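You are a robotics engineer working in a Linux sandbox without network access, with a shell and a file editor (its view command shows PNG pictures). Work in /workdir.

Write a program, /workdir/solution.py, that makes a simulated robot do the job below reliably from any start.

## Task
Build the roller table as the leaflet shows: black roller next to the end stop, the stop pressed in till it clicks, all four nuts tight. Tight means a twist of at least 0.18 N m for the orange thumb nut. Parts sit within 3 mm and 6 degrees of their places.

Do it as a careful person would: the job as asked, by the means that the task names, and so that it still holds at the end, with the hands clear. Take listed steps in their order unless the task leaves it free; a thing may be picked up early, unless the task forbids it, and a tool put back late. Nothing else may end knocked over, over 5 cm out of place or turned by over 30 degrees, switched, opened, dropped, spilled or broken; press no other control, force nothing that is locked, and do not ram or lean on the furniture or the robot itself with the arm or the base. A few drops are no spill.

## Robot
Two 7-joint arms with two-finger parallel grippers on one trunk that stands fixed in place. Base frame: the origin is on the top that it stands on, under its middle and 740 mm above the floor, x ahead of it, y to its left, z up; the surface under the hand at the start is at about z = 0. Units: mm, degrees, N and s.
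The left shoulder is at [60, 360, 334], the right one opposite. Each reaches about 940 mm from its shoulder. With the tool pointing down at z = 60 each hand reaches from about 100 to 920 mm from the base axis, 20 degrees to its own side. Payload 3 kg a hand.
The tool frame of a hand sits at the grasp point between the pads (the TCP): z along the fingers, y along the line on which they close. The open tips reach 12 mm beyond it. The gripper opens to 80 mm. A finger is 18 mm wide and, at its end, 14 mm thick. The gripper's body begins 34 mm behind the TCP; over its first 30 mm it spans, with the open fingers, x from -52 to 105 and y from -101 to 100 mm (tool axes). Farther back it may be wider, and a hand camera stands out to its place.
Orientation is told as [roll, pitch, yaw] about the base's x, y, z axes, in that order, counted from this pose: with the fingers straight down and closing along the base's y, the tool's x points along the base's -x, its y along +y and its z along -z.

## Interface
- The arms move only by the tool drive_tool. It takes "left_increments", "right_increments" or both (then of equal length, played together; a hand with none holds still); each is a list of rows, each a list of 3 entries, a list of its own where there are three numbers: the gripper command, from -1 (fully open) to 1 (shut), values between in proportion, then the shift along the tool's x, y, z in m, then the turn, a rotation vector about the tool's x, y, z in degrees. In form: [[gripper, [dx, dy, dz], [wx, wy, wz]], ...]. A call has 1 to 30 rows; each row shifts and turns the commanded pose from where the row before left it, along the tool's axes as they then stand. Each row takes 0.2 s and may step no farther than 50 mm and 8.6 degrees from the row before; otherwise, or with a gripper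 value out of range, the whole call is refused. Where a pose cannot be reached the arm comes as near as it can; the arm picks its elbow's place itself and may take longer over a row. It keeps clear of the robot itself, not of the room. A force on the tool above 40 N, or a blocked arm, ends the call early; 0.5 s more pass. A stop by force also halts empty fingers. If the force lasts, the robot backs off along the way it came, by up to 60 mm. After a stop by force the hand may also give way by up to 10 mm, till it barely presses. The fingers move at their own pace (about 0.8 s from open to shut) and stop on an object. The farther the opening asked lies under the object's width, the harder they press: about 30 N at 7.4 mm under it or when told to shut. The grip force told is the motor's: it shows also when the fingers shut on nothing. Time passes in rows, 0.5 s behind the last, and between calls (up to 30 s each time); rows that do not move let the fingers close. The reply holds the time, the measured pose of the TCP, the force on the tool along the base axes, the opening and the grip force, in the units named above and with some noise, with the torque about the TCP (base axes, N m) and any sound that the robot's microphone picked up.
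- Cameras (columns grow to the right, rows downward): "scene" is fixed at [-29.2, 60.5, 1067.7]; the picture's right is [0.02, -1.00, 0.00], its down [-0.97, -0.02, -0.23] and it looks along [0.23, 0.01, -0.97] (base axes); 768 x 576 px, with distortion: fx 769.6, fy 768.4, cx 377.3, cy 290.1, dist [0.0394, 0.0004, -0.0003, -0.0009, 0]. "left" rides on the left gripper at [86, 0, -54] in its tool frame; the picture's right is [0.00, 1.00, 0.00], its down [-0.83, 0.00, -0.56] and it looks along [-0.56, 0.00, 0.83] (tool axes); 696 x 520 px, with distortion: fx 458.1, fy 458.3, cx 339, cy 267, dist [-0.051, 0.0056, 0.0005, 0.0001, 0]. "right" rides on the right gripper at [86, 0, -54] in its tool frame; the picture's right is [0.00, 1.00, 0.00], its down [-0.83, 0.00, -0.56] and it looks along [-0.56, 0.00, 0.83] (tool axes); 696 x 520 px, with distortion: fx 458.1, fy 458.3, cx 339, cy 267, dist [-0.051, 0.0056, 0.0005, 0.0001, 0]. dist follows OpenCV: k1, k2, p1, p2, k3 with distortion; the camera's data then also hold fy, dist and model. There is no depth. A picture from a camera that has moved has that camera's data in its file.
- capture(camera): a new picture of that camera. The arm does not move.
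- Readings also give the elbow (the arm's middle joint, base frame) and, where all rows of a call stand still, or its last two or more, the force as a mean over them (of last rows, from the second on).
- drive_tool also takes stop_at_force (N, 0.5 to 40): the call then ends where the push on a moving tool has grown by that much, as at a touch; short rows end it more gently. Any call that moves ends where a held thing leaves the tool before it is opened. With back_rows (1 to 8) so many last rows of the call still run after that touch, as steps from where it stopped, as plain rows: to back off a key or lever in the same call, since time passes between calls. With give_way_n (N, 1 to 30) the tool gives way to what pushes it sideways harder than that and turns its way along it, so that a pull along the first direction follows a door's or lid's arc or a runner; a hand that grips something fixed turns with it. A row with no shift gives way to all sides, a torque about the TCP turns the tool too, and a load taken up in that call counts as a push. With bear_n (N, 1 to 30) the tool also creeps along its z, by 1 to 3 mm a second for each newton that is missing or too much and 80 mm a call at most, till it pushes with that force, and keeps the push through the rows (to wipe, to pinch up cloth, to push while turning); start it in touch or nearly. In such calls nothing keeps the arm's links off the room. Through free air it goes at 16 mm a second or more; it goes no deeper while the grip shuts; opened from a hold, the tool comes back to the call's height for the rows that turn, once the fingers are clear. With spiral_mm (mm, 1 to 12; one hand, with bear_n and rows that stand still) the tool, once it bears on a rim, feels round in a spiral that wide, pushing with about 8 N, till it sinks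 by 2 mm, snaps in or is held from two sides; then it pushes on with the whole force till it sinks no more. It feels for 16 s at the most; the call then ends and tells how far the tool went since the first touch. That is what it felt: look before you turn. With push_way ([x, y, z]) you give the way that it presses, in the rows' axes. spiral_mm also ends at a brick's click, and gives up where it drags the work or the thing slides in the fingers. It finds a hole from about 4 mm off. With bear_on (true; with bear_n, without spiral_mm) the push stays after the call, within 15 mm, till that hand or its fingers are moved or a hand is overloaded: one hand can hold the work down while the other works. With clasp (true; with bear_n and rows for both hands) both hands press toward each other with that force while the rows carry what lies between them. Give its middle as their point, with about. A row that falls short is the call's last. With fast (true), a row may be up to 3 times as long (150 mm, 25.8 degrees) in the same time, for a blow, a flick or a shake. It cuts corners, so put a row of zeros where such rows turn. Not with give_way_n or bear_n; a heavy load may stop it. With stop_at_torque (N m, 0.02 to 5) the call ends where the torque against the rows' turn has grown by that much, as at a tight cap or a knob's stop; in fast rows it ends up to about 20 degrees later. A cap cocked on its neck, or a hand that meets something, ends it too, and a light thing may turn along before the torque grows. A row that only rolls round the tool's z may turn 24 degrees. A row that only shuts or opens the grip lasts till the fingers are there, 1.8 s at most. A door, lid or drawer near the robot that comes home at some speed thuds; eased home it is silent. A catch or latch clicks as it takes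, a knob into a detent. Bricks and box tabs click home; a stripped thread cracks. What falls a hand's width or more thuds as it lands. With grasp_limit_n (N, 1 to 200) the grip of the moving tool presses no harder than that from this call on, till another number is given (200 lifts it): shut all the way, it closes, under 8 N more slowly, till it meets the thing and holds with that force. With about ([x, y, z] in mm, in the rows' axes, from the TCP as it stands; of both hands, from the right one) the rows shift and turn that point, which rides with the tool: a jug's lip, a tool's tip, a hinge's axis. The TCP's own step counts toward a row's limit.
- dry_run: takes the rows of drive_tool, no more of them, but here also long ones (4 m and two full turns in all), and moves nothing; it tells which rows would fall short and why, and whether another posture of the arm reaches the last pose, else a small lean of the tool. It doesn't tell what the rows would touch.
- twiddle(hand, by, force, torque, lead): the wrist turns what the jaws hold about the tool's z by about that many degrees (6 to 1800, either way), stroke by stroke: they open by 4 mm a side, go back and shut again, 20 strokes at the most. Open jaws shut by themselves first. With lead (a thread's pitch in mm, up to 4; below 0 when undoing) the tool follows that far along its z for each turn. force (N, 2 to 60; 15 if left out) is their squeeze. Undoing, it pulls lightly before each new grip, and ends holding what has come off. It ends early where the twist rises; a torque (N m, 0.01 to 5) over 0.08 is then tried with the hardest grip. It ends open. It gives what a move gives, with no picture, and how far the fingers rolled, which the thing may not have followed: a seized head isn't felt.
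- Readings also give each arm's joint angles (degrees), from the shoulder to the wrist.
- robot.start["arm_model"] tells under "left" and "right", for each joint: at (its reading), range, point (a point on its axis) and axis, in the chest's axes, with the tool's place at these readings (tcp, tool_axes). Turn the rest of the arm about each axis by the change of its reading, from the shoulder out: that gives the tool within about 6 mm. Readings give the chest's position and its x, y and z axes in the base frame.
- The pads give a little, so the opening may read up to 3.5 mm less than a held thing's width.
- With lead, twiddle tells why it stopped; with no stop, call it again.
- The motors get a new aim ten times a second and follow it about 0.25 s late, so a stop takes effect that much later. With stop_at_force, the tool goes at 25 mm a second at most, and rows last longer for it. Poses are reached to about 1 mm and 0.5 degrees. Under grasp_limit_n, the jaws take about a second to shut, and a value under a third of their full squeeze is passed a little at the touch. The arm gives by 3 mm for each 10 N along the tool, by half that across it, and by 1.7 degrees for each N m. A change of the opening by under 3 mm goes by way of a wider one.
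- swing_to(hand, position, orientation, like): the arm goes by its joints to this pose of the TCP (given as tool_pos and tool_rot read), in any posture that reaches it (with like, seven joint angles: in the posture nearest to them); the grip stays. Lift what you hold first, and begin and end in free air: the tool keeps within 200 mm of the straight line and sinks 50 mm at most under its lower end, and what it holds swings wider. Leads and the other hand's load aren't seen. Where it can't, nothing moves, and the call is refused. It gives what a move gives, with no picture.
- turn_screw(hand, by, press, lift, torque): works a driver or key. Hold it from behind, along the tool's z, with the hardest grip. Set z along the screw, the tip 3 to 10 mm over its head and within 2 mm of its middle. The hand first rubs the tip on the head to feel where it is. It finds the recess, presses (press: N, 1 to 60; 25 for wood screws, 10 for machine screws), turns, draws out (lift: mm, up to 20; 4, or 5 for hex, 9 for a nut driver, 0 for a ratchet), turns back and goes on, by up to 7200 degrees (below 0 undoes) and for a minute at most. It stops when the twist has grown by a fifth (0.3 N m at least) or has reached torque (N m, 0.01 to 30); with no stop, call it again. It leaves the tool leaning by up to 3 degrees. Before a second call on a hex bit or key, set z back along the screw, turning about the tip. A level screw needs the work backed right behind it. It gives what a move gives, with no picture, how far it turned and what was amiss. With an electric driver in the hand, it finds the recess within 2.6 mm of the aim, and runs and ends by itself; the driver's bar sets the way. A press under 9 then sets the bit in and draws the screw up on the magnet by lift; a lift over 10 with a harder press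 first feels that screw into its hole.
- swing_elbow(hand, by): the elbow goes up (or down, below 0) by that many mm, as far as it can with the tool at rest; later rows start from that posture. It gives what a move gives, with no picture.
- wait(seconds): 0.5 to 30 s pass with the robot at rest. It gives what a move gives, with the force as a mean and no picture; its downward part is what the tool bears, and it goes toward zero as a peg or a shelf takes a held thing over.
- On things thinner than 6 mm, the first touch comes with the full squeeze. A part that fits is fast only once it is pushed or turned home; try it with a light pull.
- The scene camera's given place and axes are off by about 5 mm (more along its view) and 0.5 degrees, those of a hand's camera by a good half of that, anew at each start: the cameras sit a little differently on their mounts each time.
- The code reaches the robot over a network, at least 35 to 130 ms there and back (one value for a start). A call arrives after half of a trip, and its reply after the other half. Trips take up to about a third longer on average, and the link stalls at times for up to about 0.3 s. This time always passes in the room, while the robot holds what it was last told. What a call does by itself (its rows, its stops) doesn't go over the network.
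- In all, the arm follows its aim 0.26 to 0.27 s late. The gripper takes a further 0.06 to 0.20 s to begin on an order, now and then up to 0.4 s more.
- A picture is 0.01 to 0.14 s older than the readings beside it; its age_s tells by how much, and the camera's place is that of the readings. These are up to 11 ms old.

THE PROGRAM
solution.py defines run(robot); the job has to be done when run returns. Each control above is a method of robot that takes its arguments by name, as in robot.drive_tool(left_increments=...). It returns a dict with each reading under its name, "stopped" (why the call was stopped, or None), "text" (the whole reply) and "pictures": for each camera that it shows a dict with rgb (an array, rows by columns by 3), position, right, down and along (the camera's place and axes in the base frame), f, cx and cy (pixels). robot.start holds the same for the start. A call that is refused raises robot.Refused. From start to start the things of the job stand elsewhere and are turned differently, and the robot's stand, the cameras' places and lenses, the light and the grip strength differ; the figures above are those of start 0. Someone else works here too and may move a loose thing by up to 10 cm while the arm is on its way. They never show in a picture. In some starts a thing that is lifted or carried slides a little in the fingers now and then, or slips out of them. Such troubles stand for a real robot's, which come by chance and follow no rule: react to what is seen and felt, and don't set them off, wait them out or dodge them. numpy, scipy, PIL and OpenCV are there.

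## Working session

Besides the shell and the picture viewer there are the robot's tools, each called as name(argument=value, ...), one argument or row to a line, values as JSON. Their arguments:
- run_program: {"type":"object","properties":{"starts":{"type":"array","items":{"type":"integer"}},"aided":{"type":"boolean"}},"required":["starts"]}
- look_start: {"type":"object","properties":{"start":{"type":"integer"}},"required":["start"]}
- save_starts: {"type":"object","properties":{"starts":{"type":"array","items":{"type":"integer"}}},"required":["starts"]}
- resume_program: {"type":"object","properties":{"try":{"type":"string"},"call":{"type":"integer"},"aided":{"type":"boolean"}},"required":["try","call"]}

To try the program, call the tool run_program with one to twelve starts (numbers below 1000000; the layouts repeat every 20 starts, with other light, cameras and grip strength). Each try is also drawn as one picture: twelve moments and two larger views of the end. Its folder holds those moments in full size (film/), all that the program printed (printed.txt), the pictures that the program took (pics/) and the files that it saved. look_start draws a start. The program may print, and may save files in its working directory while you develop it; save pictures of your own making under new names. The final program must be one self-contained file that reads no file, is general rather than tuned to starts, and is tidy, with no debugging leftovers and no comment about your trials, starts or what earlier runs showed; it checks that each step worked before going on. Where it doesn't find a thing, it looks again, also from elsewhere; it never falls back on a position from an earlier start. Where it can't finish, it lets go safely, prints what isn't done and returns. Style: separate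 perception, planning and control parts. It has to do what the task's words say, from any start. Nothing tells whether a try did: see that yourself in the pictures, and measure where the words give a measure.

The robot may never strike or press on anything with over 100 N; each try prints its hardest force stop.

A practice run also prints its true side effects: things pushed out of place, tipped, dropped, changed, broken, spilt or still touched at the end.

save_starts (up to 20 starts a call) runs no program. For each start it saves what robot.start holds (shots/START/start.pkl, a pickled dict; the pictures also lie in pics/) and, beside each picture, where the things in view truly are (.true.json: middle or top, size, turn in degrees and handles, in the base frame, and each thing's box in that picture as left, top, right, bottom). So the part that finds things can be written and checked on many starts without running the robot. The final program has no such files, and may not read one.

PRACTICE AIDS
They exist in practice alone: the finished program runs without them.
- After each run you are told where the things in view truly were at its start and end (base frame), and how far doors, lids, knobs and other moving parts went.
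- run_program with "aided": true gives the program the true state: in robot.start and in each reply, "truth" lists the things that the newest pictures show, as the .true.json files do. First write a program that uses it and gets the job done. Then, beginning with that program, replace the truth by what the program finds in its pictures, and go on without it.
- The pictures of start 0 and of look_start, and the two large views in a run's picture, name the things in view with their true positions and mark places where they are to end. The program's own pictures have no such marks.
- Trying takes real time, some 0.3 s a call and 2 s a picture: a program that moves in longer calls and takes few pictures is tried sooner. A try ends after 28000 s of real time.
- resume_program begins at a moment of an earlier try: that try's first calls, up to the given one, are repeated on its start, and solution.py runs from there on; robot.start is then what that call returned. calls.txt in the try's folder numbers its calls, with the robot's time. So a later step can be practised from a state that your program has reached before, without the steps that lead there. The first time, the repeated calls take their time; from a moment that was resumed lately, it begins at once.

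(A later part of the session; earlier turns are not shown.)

```bash
cd /workdir; cat src/p4_plan.py
```

```text
# ======================================================================================
# Planning
# ======================================================================================

DOWN = np.diag([-1.0, 1.0, -1.0])       # the tool's axes with the fingers straight down
TABLE = np.eye(4)
FINGER_TIP = 12                         # beyond the tool's origin
STANDOFF = 50                           # the hand looks at a part from this far before its grip
ALONG_PADS = (1, 0, 1, 0, 1, 0)         # the ways in which a part can lie off its planned place between the pads
FIRST_TURN = 100                        # takes a nut onto its thread
BODY_ROOM = 36                          # the robot keeps a hand this far from its own body
JOINT_MARGINS = [(8, -8)] * 3 + [(40, 0)] + [(8, -8)] * 3      # the elbow may fold up fully, but not stretch out
TILTS = (0, 10, -10, 15, 20, 25, 30, 35, 40)
ANY_TILT = (0, 12, -12, 24, -24, 32, -32, 40, -40, 50, 57)


@dataclass(eq=False)
class Hold:
    """One way of having a part between the fingers."""
    shape: Shape        # the part, in axes that have z up and the fingers close along y
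    tips: float         # height of the lowest fingertip in these axes
    touch: float        # the pads bear on the part up to this far over the tips
    opening: float      # of the fingers on their way to the part
    slides: tuple = (0,)        # places along x where it may be held
    off_middle: float = 1 / 12  # what each mm of that costs
    tilts: tuple = ANY_TILT
    sags: tuple = (0,)          # turns about y from which it settles by itself when set down
    cost: float = 0.0

    def tight(self):
        """The same hold for where there is hardly room for the fingers."""
        return replace(self, tips=self.tips + 1.5, touch=self.touch - 1.5, opening=self.shape.width + 4, cost=2.5)

    def grip(self, tilt, slide):
        """The tool's pose in the part's axes, with the pads' bearing patch at slide along the part."""
        rotation = turn(Y, tilt) @ DOWN
        pad = PAD @ rotation.T
        bearing = pad[pad[:, 2] <= pad[:, 2].min() + self.touch]
        return pose((-slide - bearing[:, 0].mean(), 0, self.tips - pad[:, 2].min()), rotation)


@dataclass
class Insertion:
    """How one kind of part is put in."""
    release: float      # opening that lets it go
    entry: float        # height over its seat at which the part can first meet the frame
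    push: float         # force that ends its way down
    caught: tuple       # between these heights over its seat it has found its way in
    leans: tuple = (0,)         # turns about its length with which it may go in, the best first


def either_side(*distances):
    return 0, *(sign * distance for distance in distances for sign in (1, -1))


# The first hold of each part is the one that it is built in with; the others take it up from wherever it fell.
HOLDS = {
    STOP: [Hold(STOP, 5, 20, 36, tilts=TILTS),
           Hold(STOP, 2, 20, 22, either_side(12)),
           Hold(STOP.turned(Y, 90, 12), -4, 25, 26, either_side(8, 16), 1 / 20),
           Hold(STOP.turned(X + Y + Z, 120, 46), -4.5, 10.5, 54, either_side(8, 16), 1 / 20),
           Hold(STOP.turned(X, 90, 50), -4.5, 10.5, 58, either_side(10))],
    RAIL: [Hold(RAIL, -3.5, 9.5, 40, (4, 40, 76), 1 / 50, TILTS),
           Hold(RAIL, -2.5, 8.5, 28, either_side(25, 50, 75), 1 / 25),
           Hold(RAIL.turned(X, 90, 12), -2, 11, 26, either_side(25, 50, 75), 1 / 25)],
    NUT: [Hold(NUT, -7.5, 12.5, 42, tilts=(0,)),
          Hold(NUT, -7.5, 12.5, 42, tilts=TILTS[1:]),
          *(Hold(NUT.turned(Y, angle, NUT.width), -4, 8, 33, either_side(3), 1 / 3, sags=either_side(12), cost=1)
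            for angle in range(0, 181, 45))],
    **{roller: [Hold(roller, -4.5, 9, 42, (0, -10, -17, -22), tilts=TILTS),
                Hold(roller, -3.5, 7, 32, either_side(12, 24)),
                Hold(roller.turned(Z, 90, 66), 5.2, 6, 75, cost=1)] for roller in ROLLERS},
}
INSERTIONS = {
    STOP: Insertion(22, 14, 5, (-4, 5)),
    RAIL: Insertion(28, 21, 5, (-4, 6)),
    NUT: Insertion(33, 9, 3, (THREAD - 2.6, THREAD + 1.4)),
    **dict.fromkeys(ROLLERS, Insertion(28, 21, 3, (-4, 6), (16, 14, 12, 8, 4, 0))),
}
# How a part can lie on its side, halfway to lying right, in the axes of the part that lies right.
ON_ITS_SIDE = {STOP: [pose(-sink * Z, turn(Z, yaw) @ turn(axis, 90))
                      for axis, sink in ((X, 19), (Y, 2)) for yaw in (0, 180)],
               RAIL: [pose(3 * Z, turn(X, 90))],
               NUT: [pose(2.8 * Z, turn(Z, yaw) @ turn(Y, 90)) for yaw in range(0, 360, 90)]}


def skin_of(low, high, step):
    """Points spread over the faces of a block."""
    axes = [np.linspace(a, b, int(np.ceil((b - a) / step)) + 1) for a, b in zip(low, high)]
    points = np.array(list(itertools.product(*axes)))
    return points[((points == low) | (points == high)).any(1)]


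PALM = np.vstack([skin_of((-22, -101, -50), (22, 101, -34), 9), skin_of((-22, -101, -108), (22, 101, -50), 22),
                  skin_of((-53, -20, -82), (-22, 20, -45), 12), skin_of((22, -15, -98), (112, 15, -49), 14),
                  [turn(Z, angle) @ (47, 0, z) for angle in range(0, 360, 30) for z in range(-290, -107, 26)]])
FINGER = np.array([(x * np.interp(z, (-20, -4), (10.5, 9)), y * np.interp(z, (-22, -6), (26, 14.3)), z)
                   for x, y in ((-1, 0), (1, 0), (-1, 1), (0, 1), (1, 1)) for z in (*range(12, -19, -3), -26, -34)])
FINGER_END = np.array([[(-9, 0, -34), (9, 14.3, FINGER_TIP)]])
STUDS = np.array(list(itertools.product((-STUD_X, STUD_X), (-STUD_Y, STUD_Y), range(STUD_TOP - 3, WALL_TOP, -4))))
PAD = np.array(list(itertools.product(np.linspace(-9, 9, 13), [0], np.linspace(-8, FINGER_TIP, 15))))


def finger_points(gap):
    finger = FINGER + gap / 2 * Y
    return np.vstack([finger, finger * (1, -1, 1)])


def backed(tool, distance):
    return tool @ pose(-distance * Z)


def lifted(tool, part):
    """The tool's pose with the part drawn straight up out of its cradle, pocket or socket."""
    return raised(tool, 20 if part.shape is STOP else 12)


def hovering(tool, shape):
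    """The tool's pose from which a part goes straight down into its seat."""
    return raised(tool, INSERTIONS[shape].entry + 9)


def aimed(target, distance, pitch, yaw):
    """The tool's pose from which its camera looks at a point."""
    rotation = turn(Z, yaw) @ turn(Y, pitch) @ DOWN
    return pose(target - rotation @ apply(CAMERA_MOUNT, distance * Z), rotation)


def thinned(poses, count=12):
    return [poses[i] for i in np.unique(np.linspace(0, len(poses) - 1, count).astype(int))]


def screwed(tool, axis, angles):
    """The tool's poses after clockwise turns round an upright axis."""
    return [pose(axis) @ spin(Z, -angle) @ pose(-axis) @ tool for angle in angles]


def between(a, b, step, angle=8.0):
    """Evenly spaced poses on the straight way from a to b, without a."""
    change = change_between(a, b)
    count = int(max(1, np.ceil(norm(change[:3]) / step), np.ceil(norm(change[3:]) / angle)))
    return [nudged(a, change * (i + 1) / count) for i in range(count)]


class Linkage:
    """The kinematics of one arm."""

    def __init__(self, start, side):
        model = start["arm_model"][side]
        chest = pose(start["chest position"], np.transpose(start["chest axes"]))
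        self.readings, self.limits = np.array(model["at"]), np.array(model["range"]) + JOINT_MARGINS
        self.points, self.axes = apply(chest, model["point"]), unit(np.array(model["axis"]) @ chest[:3, :3].T)
        self.tool = chest @ pose(model["tcp"], np.transpose(model["tool_axes"]))
        self.shoulder = self.points[0]

    def chain(self, joints):
        """The tool's pose, and a point and the axis of each joint."""
        moved, points, axes = np.eye(4), [], []
        for point, axis, angle in zip(self.points, self.axes, joints - self.readings):
            points.append(apply(moved, point))
            axes.append(moved[:3, :3] @ axis)
            rotation = turn(axis, angle)
            moved = moved @ pose(point - rotation @ point, rotation)
        return moved @ self.tool, np.array(points), np.array(axes)

    def solve(self, tool, near=None):
        """Joint angles for a pose, elbow up or else like the angles near; None if there are none."""
        free_roll, middle = near is None, self.limits[6].mean()
        if free_roll:
            away = tool[:3, 3] - self.shoulder
            near = np.array([np.degrees(np.arctan2(away[1], away[0])) * self.axes[0, 2], 0, 0, 135, 0, 45, 0])
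            now, _, axes = self.chain(near)
            near[6] = yaw_of(inv(now) @ tool) * np.sign(axes[6] @ now[:3, 2])
        joints = np.array(near, float)
        for _ in range(20):
            now, points, axes = self.chain(joints)
            error = np.r_[(tool - now)[:3, 3] / 300, cv2.Rodrigues(tool[:3, :3] @ now[:3, :3].T)[0].ravel()]
            if norm(error) < 1e-3:
                if free_roll:
                    joints[6] = (joints[6] - middle + 180) % 360 - 180 + middle
                return joints
            slopes = np.vstack([np.cross(axes, now[:3, 3] - points).T / 300, axes.T]) * (np.arange(7) != 2)
            step = slopes.T @ np.linalg.solve(slopes @ slopes.T + 1e-4 * np.eye(6), error)
            joints += np.degrees(step) * min(1, 0.5 / np.abs(step).max())
        return None

    def slack(self, joints):
        """How far the joints are from their limits."""
        if joints is None:
            return -np.inf
        return np.minimum(joints - self.limits[:, 0], self.limits[:, 1] - joints).min()

    def over(self, tool, height):
        """The pose raised to a height, and drawn outward if the arm cannot fold so far."""
        outward = unit((tool[:3, 3] - self.shoulder) * (1, 1, 0))
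        for distance in range(0, 121, 15):
            above = pose(distance * outward) @ raised(tool, max(0, height - tool[2, 3]))
            joints = self.solve(above)
            if self.slack(joints) > (2 if height > tool[2, 3] else 0):
                return above, joints
        return None, None

    def arc(self, start, end):
        """The tool's poses while all joints turn evenly from one set of angles to another."""
        ends = self.chain(start)[0], self.chain(end)[0]
        count = int(1 + max(norm((ends[1] - ends[0])[:3, 3]) / 35, np.abs(end - start).max() / 7.5))
        return [self.chain(joints)[0] for joints in np.linspace(start, end, count + 1)[1:]]


@dataclass
class Transfer:
    """One way of taking a part to where it is to go."""
    cost: float
    side: str
    part: Thing
    hold: Hold
    stance: np.ndarray  # the hold's axes in those of the part
    grip: np.ndarray    # the tool's pose in the hold's axes
    seat: np.ndarray    # where the hold's axes are to end, in those of what the part is put on

    @property
    def grasp(self):
        return self.part.place @ self.stance @ self.grip


def stances(part, hold):
    """The ways, with their costs, to lay a hold's axes on a part; the pads square a part that they meet askew."""
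    shape, found = part.shape, []
    askews = either_side(12, 24, 36) if part.astray and not part.sided else [0]
    for like, askew in itertools.product(shape.likes, askews):
        stance = like @ hold.shape.lean @ spin(X, askew)
        _, roll, upright = (part.place @ stance)[2, :3]
        rolling = shape.round is not None and abs(stance[:3, 0] @ shape.round) > 0.99
        if upright > 0.75 and abs(roll) < 0.6 and (rolling or abs(askew) < 30):
            found.append((4 * abs(roll) + (0 if rolling else abs(askew) / 8), stance))
    return sorted(found, key=lambda entry: entry[0])[:24]


def endings(hold, seats):
    """The poses, with their costs, in which a hold's axes can end on any of some seats."""
    return [(cost + abs(sag) / 6, seat @ like @ hold.shape.lean @ spin(Y, sag))
            for (cost, seat), like, sag in itertools.product(seats, hold.shape.likes, hold.sags)
            if abs((seat @ like @ hold.shape.lean)[2, 1]) < 0.3]


class Planner:
    """Chooses grips and ways that the arms can reach and that keep clear of the scene."""

    def __init__(self, scene, linkages):
        self.scene, self.linkages = scene, linkages

    def sides(self, part):
        """The arms that can get at a part without crossing far over to the other side."""
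        return [side for side, linkage in self.linkages.items() if part.middle[1] * np.sign(linkage.shoulder[1]) > -120]

    def near(self, tool, without, reach):
        """The things and fixtures that may be within some reach of the tool."""
        return [thing for thing in (*self.scene.things(without), *self.scene.fixtures)
                if norm((thing.place - tool)[:2, 3]) < reach + thing.shape.radius]

    def room(self, tool, points, without=None):
        """How far these points of the hand stay from everything."""
        points = apply(tool, points)
        reach = norm(points[:, :2] - tool[:2, 3], axis=1).max() + 30
        return gaps_from(points, self.near(tool, without, reach)).min()

    def crowding(self, tool):
        """By how much the hand comes nearer to the robot's own body than the robot allows."""
        return max(0, BODY_ROOM - clearance(apply(tool, PALM), self.scene.posts))

    def pinch(self, tool, gap, without):
        """By how much the fingers come too near to something, and how far they stay from the nearest thing.

        They may all but touch what a part lies on, and the rollers in their slots, which give way a little.
        """
        fingers = apply(tool, finger_points(gap))
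        harmless = *self.scene.fixtures, *(part for part in self.scene.built if part.shape in ROLLERS)
        things = self.near(tool, without, 80)
        studs = apply(inv(tool) @ self.scene.frame.place, STUDS)
        studs[:, 1] = np.abs(studs[:, 1]) - gap / 2
        gaps = np.array([fingers[:, 2].min(), gaps_to(studs, FINGER_END).min() - 3,
                         *(clearance(fingers, [thing]) for thing in things)])
        return max(0, *([0.3, 2, *(0.3 if thing in harmless else 2 for thing in things)] - gaps)), gaps.min()

    def strain(self, side, tool, gap, without=None, graze=False):
        """The cost of having the tool at a pose; infinite if the arm or the hand does not fit."""
        if tool[2, 2] > -0.35:
            return np.inf
        too_near, nearest = self.pinch(tool, gap, without)
        room = self.room(tool, PALM, without) if not too_near or graze and nearest > -1 else 0
        joints = self.linkages[side].solve(tool) if room > 3.5 else None
        slack = self.linkages[side].slack(joints)
        if slack < 1.5:
            return np.inf
        cramped = max(0, 7 - slack) + max(0, 12 - room) + self.crowding(tool)
        return 3 * too_near + cramped / 2 + max(0, 1 - abs(joints[5]) / 10)

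    def cost_of(self, side, stages, part, graze=False):
        """The worst strain among some poses of the tool, each with its gap."""
        worst = 0.0
        for tool, gap in stages:
            worst = max(worst, self.strain(side, tool, gap, part, graze))
            if worst == np.inf:
                break
        return worst

    def grasps(self, part, holds, graze=False):
        """The ways to take up a part, roughly the easiest first, as (least cost, side, hold, grip, takes).

        A take is a stance in which the hand fits, as (cost, stance, the tool's yaw).
        """
        ways = {hold: stances(part, hold) for hold in holds}
        grips = [(hold.cost + abs(tilt) / 12 + abs(slide) * hold.off_middle, hold, hold.grip(tilt, slide))
                 for hold in holds if ways[hold] for tilt, slide in itertools.product(hold.tilts, hold.slides)]
        for (least, hold, grip), side in itertools.product(sorted(grips, key=lambda entry: entry[0]), self.sides(part)):
            takes, shut = [], hold.shape.width
            for cost, stance in ways[hold]:
                tool = part.place @ stance @ grip
                stages = [(tool, hold.opening), (lifted(tool, part), shut), (backed(tool, STANDOFF), hold.opening)]
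                cost += self.cost_of(side, stages + [(tool, shut)] * part.astray, part, graze)
                takes += [(cost, stance, yaw_of(tool))] if cost < np.inf else []
            if takes:
                yield least, side, hold, grip, takes

    def puts(self, side, part, hold, grip, base, seats):
        """The endings in which a hand can put a part on a base with a grip, as (cost, ending, the tool's yaw)."""
        for cost, ending in endings(hold, seats):
            tool, shut = base @ ending @ grip, hold.shape.width - 1
            stages = [(tool, shut), (hovering(tool, part.shape), shut)]
            if base is TABLE:
                stages += [(tool, hold.opening), (backed(raised(tool, 14), 28), hold.opening)]
            elif part.shape is NUT:
                stages += [(t, shut) for t in screwed(tool, (base @ ending)[:3, 3], range(20, FIRST_TURN + 1, 20))]
            elif part.shape is BLACK:       # a knock from the opening fingers would unlatch the end stop
                fingers = apply(tool, finger_points(INSERTIONS[BLACK].release))
                cost += 1.5 * max(0, 7.5 - clearance(fingers, self.scene.built))
            cost += self.cost_of(side, stages, part)
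            if cost < np.inf:
                yield cost, ending, yaw_of(tool)

    def transfers(self, part, grasps, base, seats):
        """The ways to take a part by one of some grasps to one of some seats on a base, the best first."""
        found = []
        for least, side, hold, grip, takes in grasps:
            if sum(transfer.cost < least + 2 * part.astray for transfer in found) > 8:
                break
            for put_cost, ending, put_yaw in self.puts(side, part, hold, grip, base, seats):
                options = [Transfer(least + put_cost + cost + abs(wrapped(put_yaw - yaw)) / 120,
                                    side, part, hold, stance, grip, ending) for cost, stance, yaw in takes
                           if not part.sided or (inv(seats[0][1]) @ ending @ inv(stance))[2, 2] > 0.5]
                found += sorted(options, key=lambda transfer: transfer.cost)[:1]
        return sorted(found, key=lambda transfer: transfer.cost)

    def to_seat(self, part, seat):
        """The ways to take a part that lies level straight to its seat in the frame."""
        leans = INSERTIONS[part.shape].leans
        seats = [((leans[0] - lean) / 10, seat @ spin(X, -lean)) for lean in leans]
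        grasps = self.grasps(part, HOLDS[part.shape][:1]) if part.level else ()
        return self.transfers(part, grasps, self.scene.frame.place, seats)

    def relays(self, part, seat):
        """Batches of ways to set a part down: where it can go on to its seat, or else on its side in the clear."""
        shape, spots, good = part.shape, self.scene.free_spots(part), []
        holds = HOLDS[shape] + [hold.tight() for hold in HOLDS[shape][1:]] if part.astray else HOLDS[shape][:2]
        grasps = list(self.grasps(part, holds, part.astray))
        with self.scene.lacking(part):
            for spot in spots if grasps else ():
                onward = self.to_seat(Thing(shape, spot), seat)[:1] if len(good) < 4 or shape is STOP else []
                good += [(transfer.cost + norm(spot[:3, 3] - part.middle) / 100, spot) for transfer in onward]
        good.sort(key=lambda entry: entry[0])
        for entry in good:
            yield self.transfers(part, grasps, TABLE, [entry])
        for (_, spot), lying in itertools.product(good * part.astray, ON_ITS_SIDE.get(shape, ())):
            transfers = self.transfers(part, grasps, TABLE, [(0, spot @ lying)])
            if transfers and (shape is RAIL or self.can_right(part, spot @ lying, good)):
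                yield transfers

    def can_right(self, part, place, spots):
        """Tells whether a part, if it lay at another place, could be set down right in one of some spots."""
        moved = replace(part, place=place)
        with self.scene.lacking(part):
            return any(self.transfers(moved, [grasp], TABLE, [spot])
                       for grasp in self.grasps(moved, HOLDS[part.shape]) for spot in spots)

    def turning_grips(self, axis):
        """Upright grips on a seated nut as (span of a stroke, side, the tool's pose at its start)."""
        tools, found = screwed(at(*axis) @ HOLDS[NUT][0].grip(0, 0), axis, range(0, 360, 6)), []
        clear = [self.room(tool, PALM) > 8 and not self.crowding(tool) for tool in tools]
        for side, linkage in self.linkages.items():
            free = [good and linkage.slack(linkage.solve(tool)) > 2 for good, tool in zip(clear, tools)]
            for first in (i for i in range(len(tools)) if free[i] and not free[i - 1]):
                whole = 6 * ((free[first:] + free).index(False) - 1)
                found += [(whole / parts, side, tools[first] @ spin(Z, k * whole / parts / 2))
                          for parts in (1, 2, 4) for k in range(2 * parts - 1)]
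        return [grip for grip in found if grip[0] >= 20]

    def route(self, side, start, goal, points, without=None):
        """Poses that lead the hand from start to goal over everything; None if there is no way."""
        linkage = self.linkages[side]
        ends = [(tool[:3, 3], self.room(tool, points, without)) for tool in (start, goal)]

        def passable(tool, widening):
            needed = min(16, *(room + widening * norm(tool[:3, 3] - end) for end, room in ends))
            return self.room(tool, points, without) > needed - 1.5

        lowest = min(start[2, 3], goal[2, 3])
        for height in lowest + np.array([0, 25, 50, 75, 100, 130, 170, 220, 280]):
            (first, first_joints), (last, last_joints) = linkage.over(start, height), linkage.over(goal, height)
            if first is None or last is None:
                continue
            up, down = between(start, first, 25), between(last, goal, 25)
            across = [*linkage.arc(first_joints, last_joints)[:-1], last]
            if (all(passable(tool, 0.15) for tool in (first, *across))
                    and all(passable(tool, 0) and linkage.slack(linkage.solve(tool)) > 0 for tool in up + down)):
                return up + across + down
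        return None

    def viewpoints(self, side, sights):
        """The tool's poses for sights (target, distance, pitch, yaw), drawn back where the hand needs room."""
        poses = []
        for target, distance, pitch, yaw in sights:
            options = (aimed(target, distance + more, pitch + steeper, yaw)
                       for more, steeper in itertools.product((0, 40, 80, 130), (0, 10, 20)))
            poses += itertools.islice((tool for tool in options if self.strain(side, tool, 80) < 1
                                       and self.room(tool, np.vstack([PALM, finger_points(80)])) > 25), 1)
        return poses

    def frame_views(self, side):
        """Poses that show the frame from different sides, to calibrate a camera by."""
        return self.viewpoints(side, [(apply(self.scene.frame.place, (along, 0, WALL_TOP)), *rest) for along, *rest in
                                      ((-90, 200, 34, 0), (-30, 180, 15, -45), (40, 180, 15, 45), (110, 200, 34, 0))])

    def part_views(self, side, point):
        """Poses that show a point from straight above and from three sides."""
        return self.viewpoints(side, [(point, 220, pitch, yaw) for pitch, yaw in ((34, 0), (5, -70), (5, 0), (5, 70))])
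```

```bash
cd /workdir; sed -n 1,320p src/p3_see.py
```

```text
# ======================================================================================
# Perception
# ======================================================================================

CAMERA_TILT = 34.2
CAMERA_MOUNT = pose((86, 0, -54), turn(Y, -CAMERA_TILT) @ turn(Z, 90))

# Each paint under white light: hue, leeway of the hue, least and greatest saturation.  Hue and
# saturation are the angle and length of (log red/green, log blue/green).
PAINTS = {
    "green": (-108, 24, 0.35, 9),
    "pink": (14, 25, 0.45, 9),
    "purple": (65, 25, 0.27, 9),
    "orange": (-56, 22, 0.58, 9),
    "silver": (0, 180, 0, 0.24),
    "black": (0, 180, 0, 0.5),
}
BRIGHT, DARK = 130, 58      # every picture is scaled to the first; black paint stays under the second


@dataclass(eq=False)
class Thing:
    shape: Shape
    place: np.ndarray
    astray: bool = False    # it has fallen or was moved, and may lie in any way
    sided: bool = False     # it must end with its own z up, though it looks the same either way

    @property
    def middle(self):
        return self.place[:3, 3]

    @property
    def level(self):
        return bool(self.place[2, 2] > np.cos(np.radians(4)))

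    @property
    def points(self):
        return apply(self.place, np.vstack([self.shape.edges[::3, 0], self.shape.skin[:, 0]]))


@dataclass(eq=False)
class Seat:
    """A part's place in the frame, and how far the work on it has come."""
    shape: Shape
    place: np.ndarray       # in the frame's axes
    part: Thing = None
    fast: bool = False      # lying home, clicked in or tight
    mishaps: int = 0
    hand: tuple = None      # the side, and the tool's pose in the frame's axes, that put the part in


@dataclass
class Fit:
    place: np.ndarray
    support: float      # share of the edge points that should show and do
    crosswise: float    # the same among those that tell the place along x, or 1 if too few of them should show
    count: int          # edge points that should show
    score: float        # how closely and how clearly they show
    firmness: np.ndarray    # turns a change of the pose into the misfit that it would cause


class Camera:
    """What is known of one hand camera: how it sits on the tool, and what grey looks like to it."""

    def __init__(self):
        self.mount = CAMERA_MOUNT
        self.grey = None


class View:
    """One picture with the pose of the tool that took it."""

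    def __init__(self, picture, camera, tool, gap):
        self.camera, self.tool = camera, tool
        self.focal = np.array([picture["f"], picture.get("fy", picture["f"])])
        self.centre = np.array([picture["cx"], picture["cy"]])
        self.lens = np.array(picture.get("dist", np.zeros(5)), float)
        image = cv2.GaussianBlur(np.asarray(picture["rgb"], np.float32), (0, 0), 0.7)
        if camera.grey is None:
            camera.grey = np.median(image[::4, ::4].reshape(-1, 3), axis=0)
        image /= np.float32(camera.grey)
        self.image = image * np.float32(BRIGHT / np.percentile(image[::4, ::4].mean(2), 70))
        self.size = np.array(image.shape[1::-1])
        self.fingers = np.array([np.sort([np.array(low) * (1, s, 1), np.array(high) * (1, s, 1)], axis=0)
                                 for s in (-1, 1) for low, high in (
                                     ((-10, gap / 2, -14), (10, gap / 2 + 15, 12.5)),
                                     ((-12, gap / 2 + 7, -60), (12, gap / 2 + 32, -3)))])

    @property
    def place(self):
        return self.tool @ self.camera.mount

    def project(self, points):
        seen = apply(inv(self.place), points)
        x, y = (seen[:, :2] / np.maximum(seen[:, 2:], 1)).T
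        k1, k2, p1, p2, k3 = self.lens
        r = np.minimum(x * x + y * y, 2)
        gain = 1 + r * (k1 + r * (k2 + r * k3))
        bent = np.c_[x * gain + 2 * p1 * x * y + p2 * (r + 2 * x * x),
                     y * gain + 2 * p2 * x * y + p1 * (r + 2 * y * y)]
        return bent * self.focal + self.centre

    def ground(self, pixels, height):
        """Where the sights through these pixels meet the level plane at that height."""
        flat = (np.array(pixels, float).reshape(-1, 1, 2) - self.centre) / self.focal
        flat = cv2.undistortPoints(flat, np.eye(3), self.lens).reshape(-1, 2)
        ways = np.c_[flat, np.ones(len(flat))] @ self.place[:3, :3].T
        eye = self.place[:3, 3]
        return eye + ways * ((height - eye[2]) / np.minimum(ways[:, 2:], -0.05))

    def shows(self, points, others=(), grow=1.0):
        """Tells for each point whether it is in the picture and not behind a finger or a thing."""
        pixels, eye = self.project(points), self.place[:3, 3]
        shown = (pixels > 5).all(1) & (pixels < self.size - 6).all(1)
        shown &= (points - eye) @ self.place[:3, 2] > 20
        shown &= ~sights_blocked(self.camera.mount[:3, 3], apply(inv(self.tool), points), self.fingers, 1.0)
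        for thing in others:
            back = inv(thing.place)
            shown[shown] &= ~thing.shape.hides(apply(back, eye), apply(back, points[shown]), grow)
        return shown

    def colours(self, pixels):
        pixels = np.float32(pixels)
        return cv2.remap(self.image, pixels[..., 0], pixels[..., 1], cv2.INTER_CUBIC,
                         borderMode=cv2.BORDER_REPLICATE)


def has_paint(colours, paint, vivid=1.0):
    """Tells which colours are those of a paint; the less vivid they may be, the less sure is their hue."""
    red, green, blue = np.moveaxis(np.log(np.maximum(colours, 0) + 3), -1, 0)
    hue, leeway, least, most = PAINTS[paint]
    chroma = (red - green + 1j * (blue - green)) * np.exp(-1j * np.radians(hue))
    leeway += 22 * max(0, 1 - vivid)
    good = (np.abs(np.angle(chroma, deg=True)) <= leeway) & (least * vivid <= abs(chroma)) & (abs(chroma) < most)
    if paint == "black":
        return good & (colours.mean(-1) < DARK)
    return good & (colours.max(-1) > (DARK if paint == "silver" else 20))


def paint_share(thing, view, others=(), vivid=1.0):
    """The share of the thing's visible skin that has its paint; None if too little shows."""
    points = apply(thing.place, thing.shape.skin[:, 0])
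    normals = thing.shape.skin[:, 1] @ thing.place[:3, :3].T
    shown = ((unit(view.place[:3, 3] - points) * normals).sum(1) > 0.4) & view.shows(points, others)
    if shown.sum() < 3:
        return None
    return has_paint(view.colours(view.project(points[shown])[None]), thing.shape.paint, vivid).mean()


class EdgeScan:
    """The picture's edges across the outline that a thing would have at a guessed pose."""

    def __init__(self, shape, place, view, others, spread, extra):
        points, tangents = shape.outline(apply(inv(place), view.place[:3, 3]))
        shown = view.shows(apply(place, points), others)
        points, tangents = points[shown], tangents[shown]
        pixels = view.project(apply(place, points))
        along = view.project(apply(place, points + 0.1 * tangents)) - pixels
        long_enough = norm(along, axis=1) > 0.02
        self.points, self.pixels, along = points[long_enough], pixels[long_enough], unit(along[long_enough])
        self.view, self.place, self.across = view, place, np.c_[-along[:, 1], along[:, 0]]
        self.slopes = np.stack([self.moved(nudged(place, 0.01 * d)) / 0.01 for d in np.eye(6)], axis=1)
        reach = min(60, np.ceil((np.abs(self.slopes) @ spread).max(initial=0) + extra))
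        self.offsets = np.arange(-reach - 1, reach + 1.1, 0.5)
        self.peaks = self.fine = np.zeros((0, len(self.offsets)))
        if len(self.points):
            line = self.pixels[:, None] + self.offsets[:, None] * self.across[:, None]
            profile = sum(view.colours(line + k * along[:, None]) for k in (-2, 0, 2)) / 3
            steep = norm(np.gradient(profile, axis=1), axis=2) * 2
            steep *= np.sqrt(120 / (np.abs(profile).mean(2) + 20))
            before, after = np.roll(steep, 1, axis=1), np.roll(steep, -1, axis=1)
            peak = (steep >= before) & (steep > after)
            peak[:, :2] = peak[:, -2:] = False
            self.peaks = np.where(peak, steep ** 2 / (steep ** 2 + 5.0 ** 2), 0)
            self.fine = self.offsets + 0.25 * (before - after) / np.minimum(before - 2 * steep + after, -1e-6)
            self.steep = np.where(peak, steep, 0)

    def moved(self, place):
        """How far each outline point moves across its edge if the thing is at that pose."""
        return ((self.view.project(apply(place, self.points)) - self.pixels) * self.across).sum(1)

    def votes(self, changes, blur):
        """How much edge lies under the outline after each of these changes of pose."""
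        if not len(self.points):
            return np.zeros(len(changes))
        steps = np.arange(-int(2 * blur), int(2 * blur) + 1)
        near = ndimage.grey_dilation(self.peaks, structure=-(steps[None] / (2.0 * blur)) ** 2)
        near = np.maximum(near, 0)
        near[:, [0, -1]] = 0
        column = np.rint(2 * (changes @ self.slopes.T - self.offsets[0])).astype(int)
        return near[np.arange(len(near)), np.clip(column, 0, near.shape[1] - 1)].sum(1)

    def matches(self, width):
        """Offset and weight of the edge that best belongs to each outline point."""
        if not len(self.points):
            return np.zeros(0), np.zeros(0)
        rows = np.arange(len(self.points))
        best = (np.sqrt(self.steep) * np.exp(-0.5 * (self.offsets / width) ** 2)).argmax(1)
        offsets = self.fine[rows, best]
        return offsets, self.peaks[rows, best] / (1 + (offsets / (0.5 * width)) ** 2)


def coarse_fit(shape, guess, views, spread, others=(), least=8):
    """The pose on a grid round the guess whose outline meets the most edges, and their share."""
    scans = [EdgeScan(shape, guess, view, others, spread, 3) for view in views]
    slopes = np.vstack([scan.slopes for scan in scans])
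    if len(slopes) < least:
        return guess, 0.0
    travel = np.percentile(np.abs(slopes), 85, axis=0) * spread
    blur = 1.5
    while np.prod(2 * np.rint(travel / blur) + 1) > 3000:
        blur *= 1.2
    grids = [np.linspace(-s, s, 2 * int(n) + 1) if n else [0] for s, n in zip(spread, np.rint(travel / blur))]
    changes = np.array(list(itertools.product(*grids)))
    share = sum(scan.votes(changes, blur) for scan in scans) / len(slopes)
    best = np.argmax(share - 0.02 * ((changes / np.maximum(spread, 1e-6)) ** 2).sum(1))
    return nudged(guess, changes[best]), share[best]


def fit(shape, guess, views, spread, others=()):
    """Lays the shape's outline on the pictures' edges.

    spread tells how far the thing may be from the guess, along and about its own axes.
    """
    spread = np.array(spread, float)
    place, _ = coarse_fit(shape, guess, views, spread, others)
    trust = np.diag(0.6 / np.maximum(spread, 1e-4))
    for width in (2.5, 1.8, 1.3, 1.3):
        scans = [EdgeScan(shape, place, view, others, 0 * spread, 2 * width) for view in views]
        offsets, weights = np.hstack([scan.matches(width) for scan in scans])
        root, slopes = np.sqrt(weights), np.vstack([scan.slopes for scan in scans])
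        rows = np.vstack([slopes * root[:, None], trust])
        wanted = np.r_[offsets * root, trust @ change_between(place, guess)]
        place = nudged(place, np.linalg.lstsq(rows, wanted, rcond=None)[0])
    count, shown = max(len(weights), 1), weights > 0.25
    crosswise = shown[np.abs(slopes[:, 0]) > 0.5 * norm(slopes[:, :3], axis=1)]
    return Fit(place, shown.sum() / count, crosswise.mean() if len(crosswise) > 7 else 1.0, count,
               weights.sum() / count, np.linalg.cholesky(rows.T @ rows).T)


def best_fit(shape, guesses, views, spread, others=(), least=20):
    """The best fit from several guesses, of which at least so many edge points must show."""
    spread = np.array(spread, float)
    rough = sorted((coarse_fit(shape, guess, views, spread, others, least) for guess in guesses),
                   key=lambda result: -result[1])
    return max((fit(shape, place, views, spread / 2, others) for place, _ in rough[:3]),
               key=lambda result: result.score * (result.count >= least))


def calibrate(camera, views, frame):
    """Works out how the camera sits on the tool from several views of the frame.

    Returns the frame's pose, or None if the views do not agree on it.
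    """
    for spread in ((8, 8, 6, 0.6, 0.6, 1.5), (1.5, 1.5, 1.5, 0.3, 0.3, 0.4)):
        fits = [(view, fit(FRAME, frame, [view], spread)) for view in views]
        seen = [(view.tool, inv(view.place) @ f.place, f.firmness) for view, f in fits if f.support > 0.55]
        if len(seen) < 3:
            return None

        def unpack(values):
            return nudged(CAMERA_MOUNT, values[:6]), at(values[6], values[7], 0, values[8])

        def misfit(values):
            mount, place = unpack(values)
            return np.concatenate([firmness @ change_between(tool @ mount @ relative, place)
                                   for tool, relative, firmness in seen] + [values[:6] / (8, 8, 8, 1, 1, 1)])

        camera.mount, frame = unpack(least_squares(misfit, np.r_[np.zeros(6), frame[:2, 3], yaw_of(frame)]).x)
    return frame if fit(FRAME, frame, views, (0.3, 0.3, 0, 0, 0, 0.1)).support > 0.6 else None


def blobs(view, paint, height, least, most, others=()):
    """Patches of a paint, with an area between least and most and on no known thing, as points on a level plane."""
    pixel_area = ((view.place[2, 3] - height) / view.focal[0]) ** 2
    known, patches = [thing for thing in others if thing.shape.paint == paint or thing.shape is LEAFLET], []
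    for vivid in (1.0, 1.5):
        mask = has_paint(view.image, paint, vivid)
        if known and mask.any():
            mask[mask] = view.shows(view.ground(np.argwhere(mask)[:, ::-1], 0), known, 2.0)
        mask = cv2.morphologyEx(np.uint8(mask), cv2.MORPH_OPEN, np.ones((3, 3)))
        count, labels, stats, _ = cv2.connectedComponentsWithStats(mask)
        patches += [view.ground(np.argwhere(labels == label)[::3, ::-1], height) for label in range(1, count)
                    if least < stats[label, cv2.CC_STAT_AREA] * pixel_area < most]
    return patches


def box_round(points):
    """The pose, x along its length, and the length of the smallest level rectangle round some points."""
    centre, sides, yaw = cv2.minAreaRect(np.float32(points[:, :2]))
    return at(*centre, points[0, 2], yaw + 90 * (sides[0] < sides[1])), max(sides)


def ground_edges(view, height, yaw, cell=2.0):
    """Edge strength across and along the direction yaw, on a grid over a level plane."""
    middle = view.ground([view.centre], height)[0]
    half = 0.85 * norm(view.place[:3, 3] - middle)
    steps = np.arange(-half, half, cell)
    grid = apply(at(*middle, yaw), np.stack(np.meshgrid(steps, steps, [0]), axis=-1)[:, :, 0])
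    pixels = view.project(grid.reshape(-1, 3)).reshape(*grid.shape[:2], 2)
    flat = view.colours(pixels) * (pixels > 0).all(2, keepdims=True) * (pixels < view.size).all(2, keepdims=True)
    inside = ndimage.minimum_filter(flat.sum(2) > 0, 3)
    across, along = (norm(slope, axis=2) * inside for slope in np.gradient(flat, axis=(0, 1)))
    return grid, [np.maximum(a - b, 0) / (a + 6) for a, b in ((across, along), (along, across))]


def strongest(scores, grid, yaw, apart):
    """The local peaks of a score over a ground grid, as (score, pose)."""
    peaks = np.argwhere((scores == ndimage.maximum_filter(scores, apart)) & (scores > 0.2))
    return [(scores[i, j], at(*grid[i, j, :2], 0, yaw)) for i, j in peaks]


def distinct(seeds, apart, most):
    """The best-scoring poses that lie well apart."""
    kept = []
    for _, place in sorted(seeds, key=lambda seed: -seed[0]):
        if len(kept) < most and all(norm(place[:3, 3] - other[:3, 3]) > apart for other in kept):
            kept.append(place)
    return kept
```

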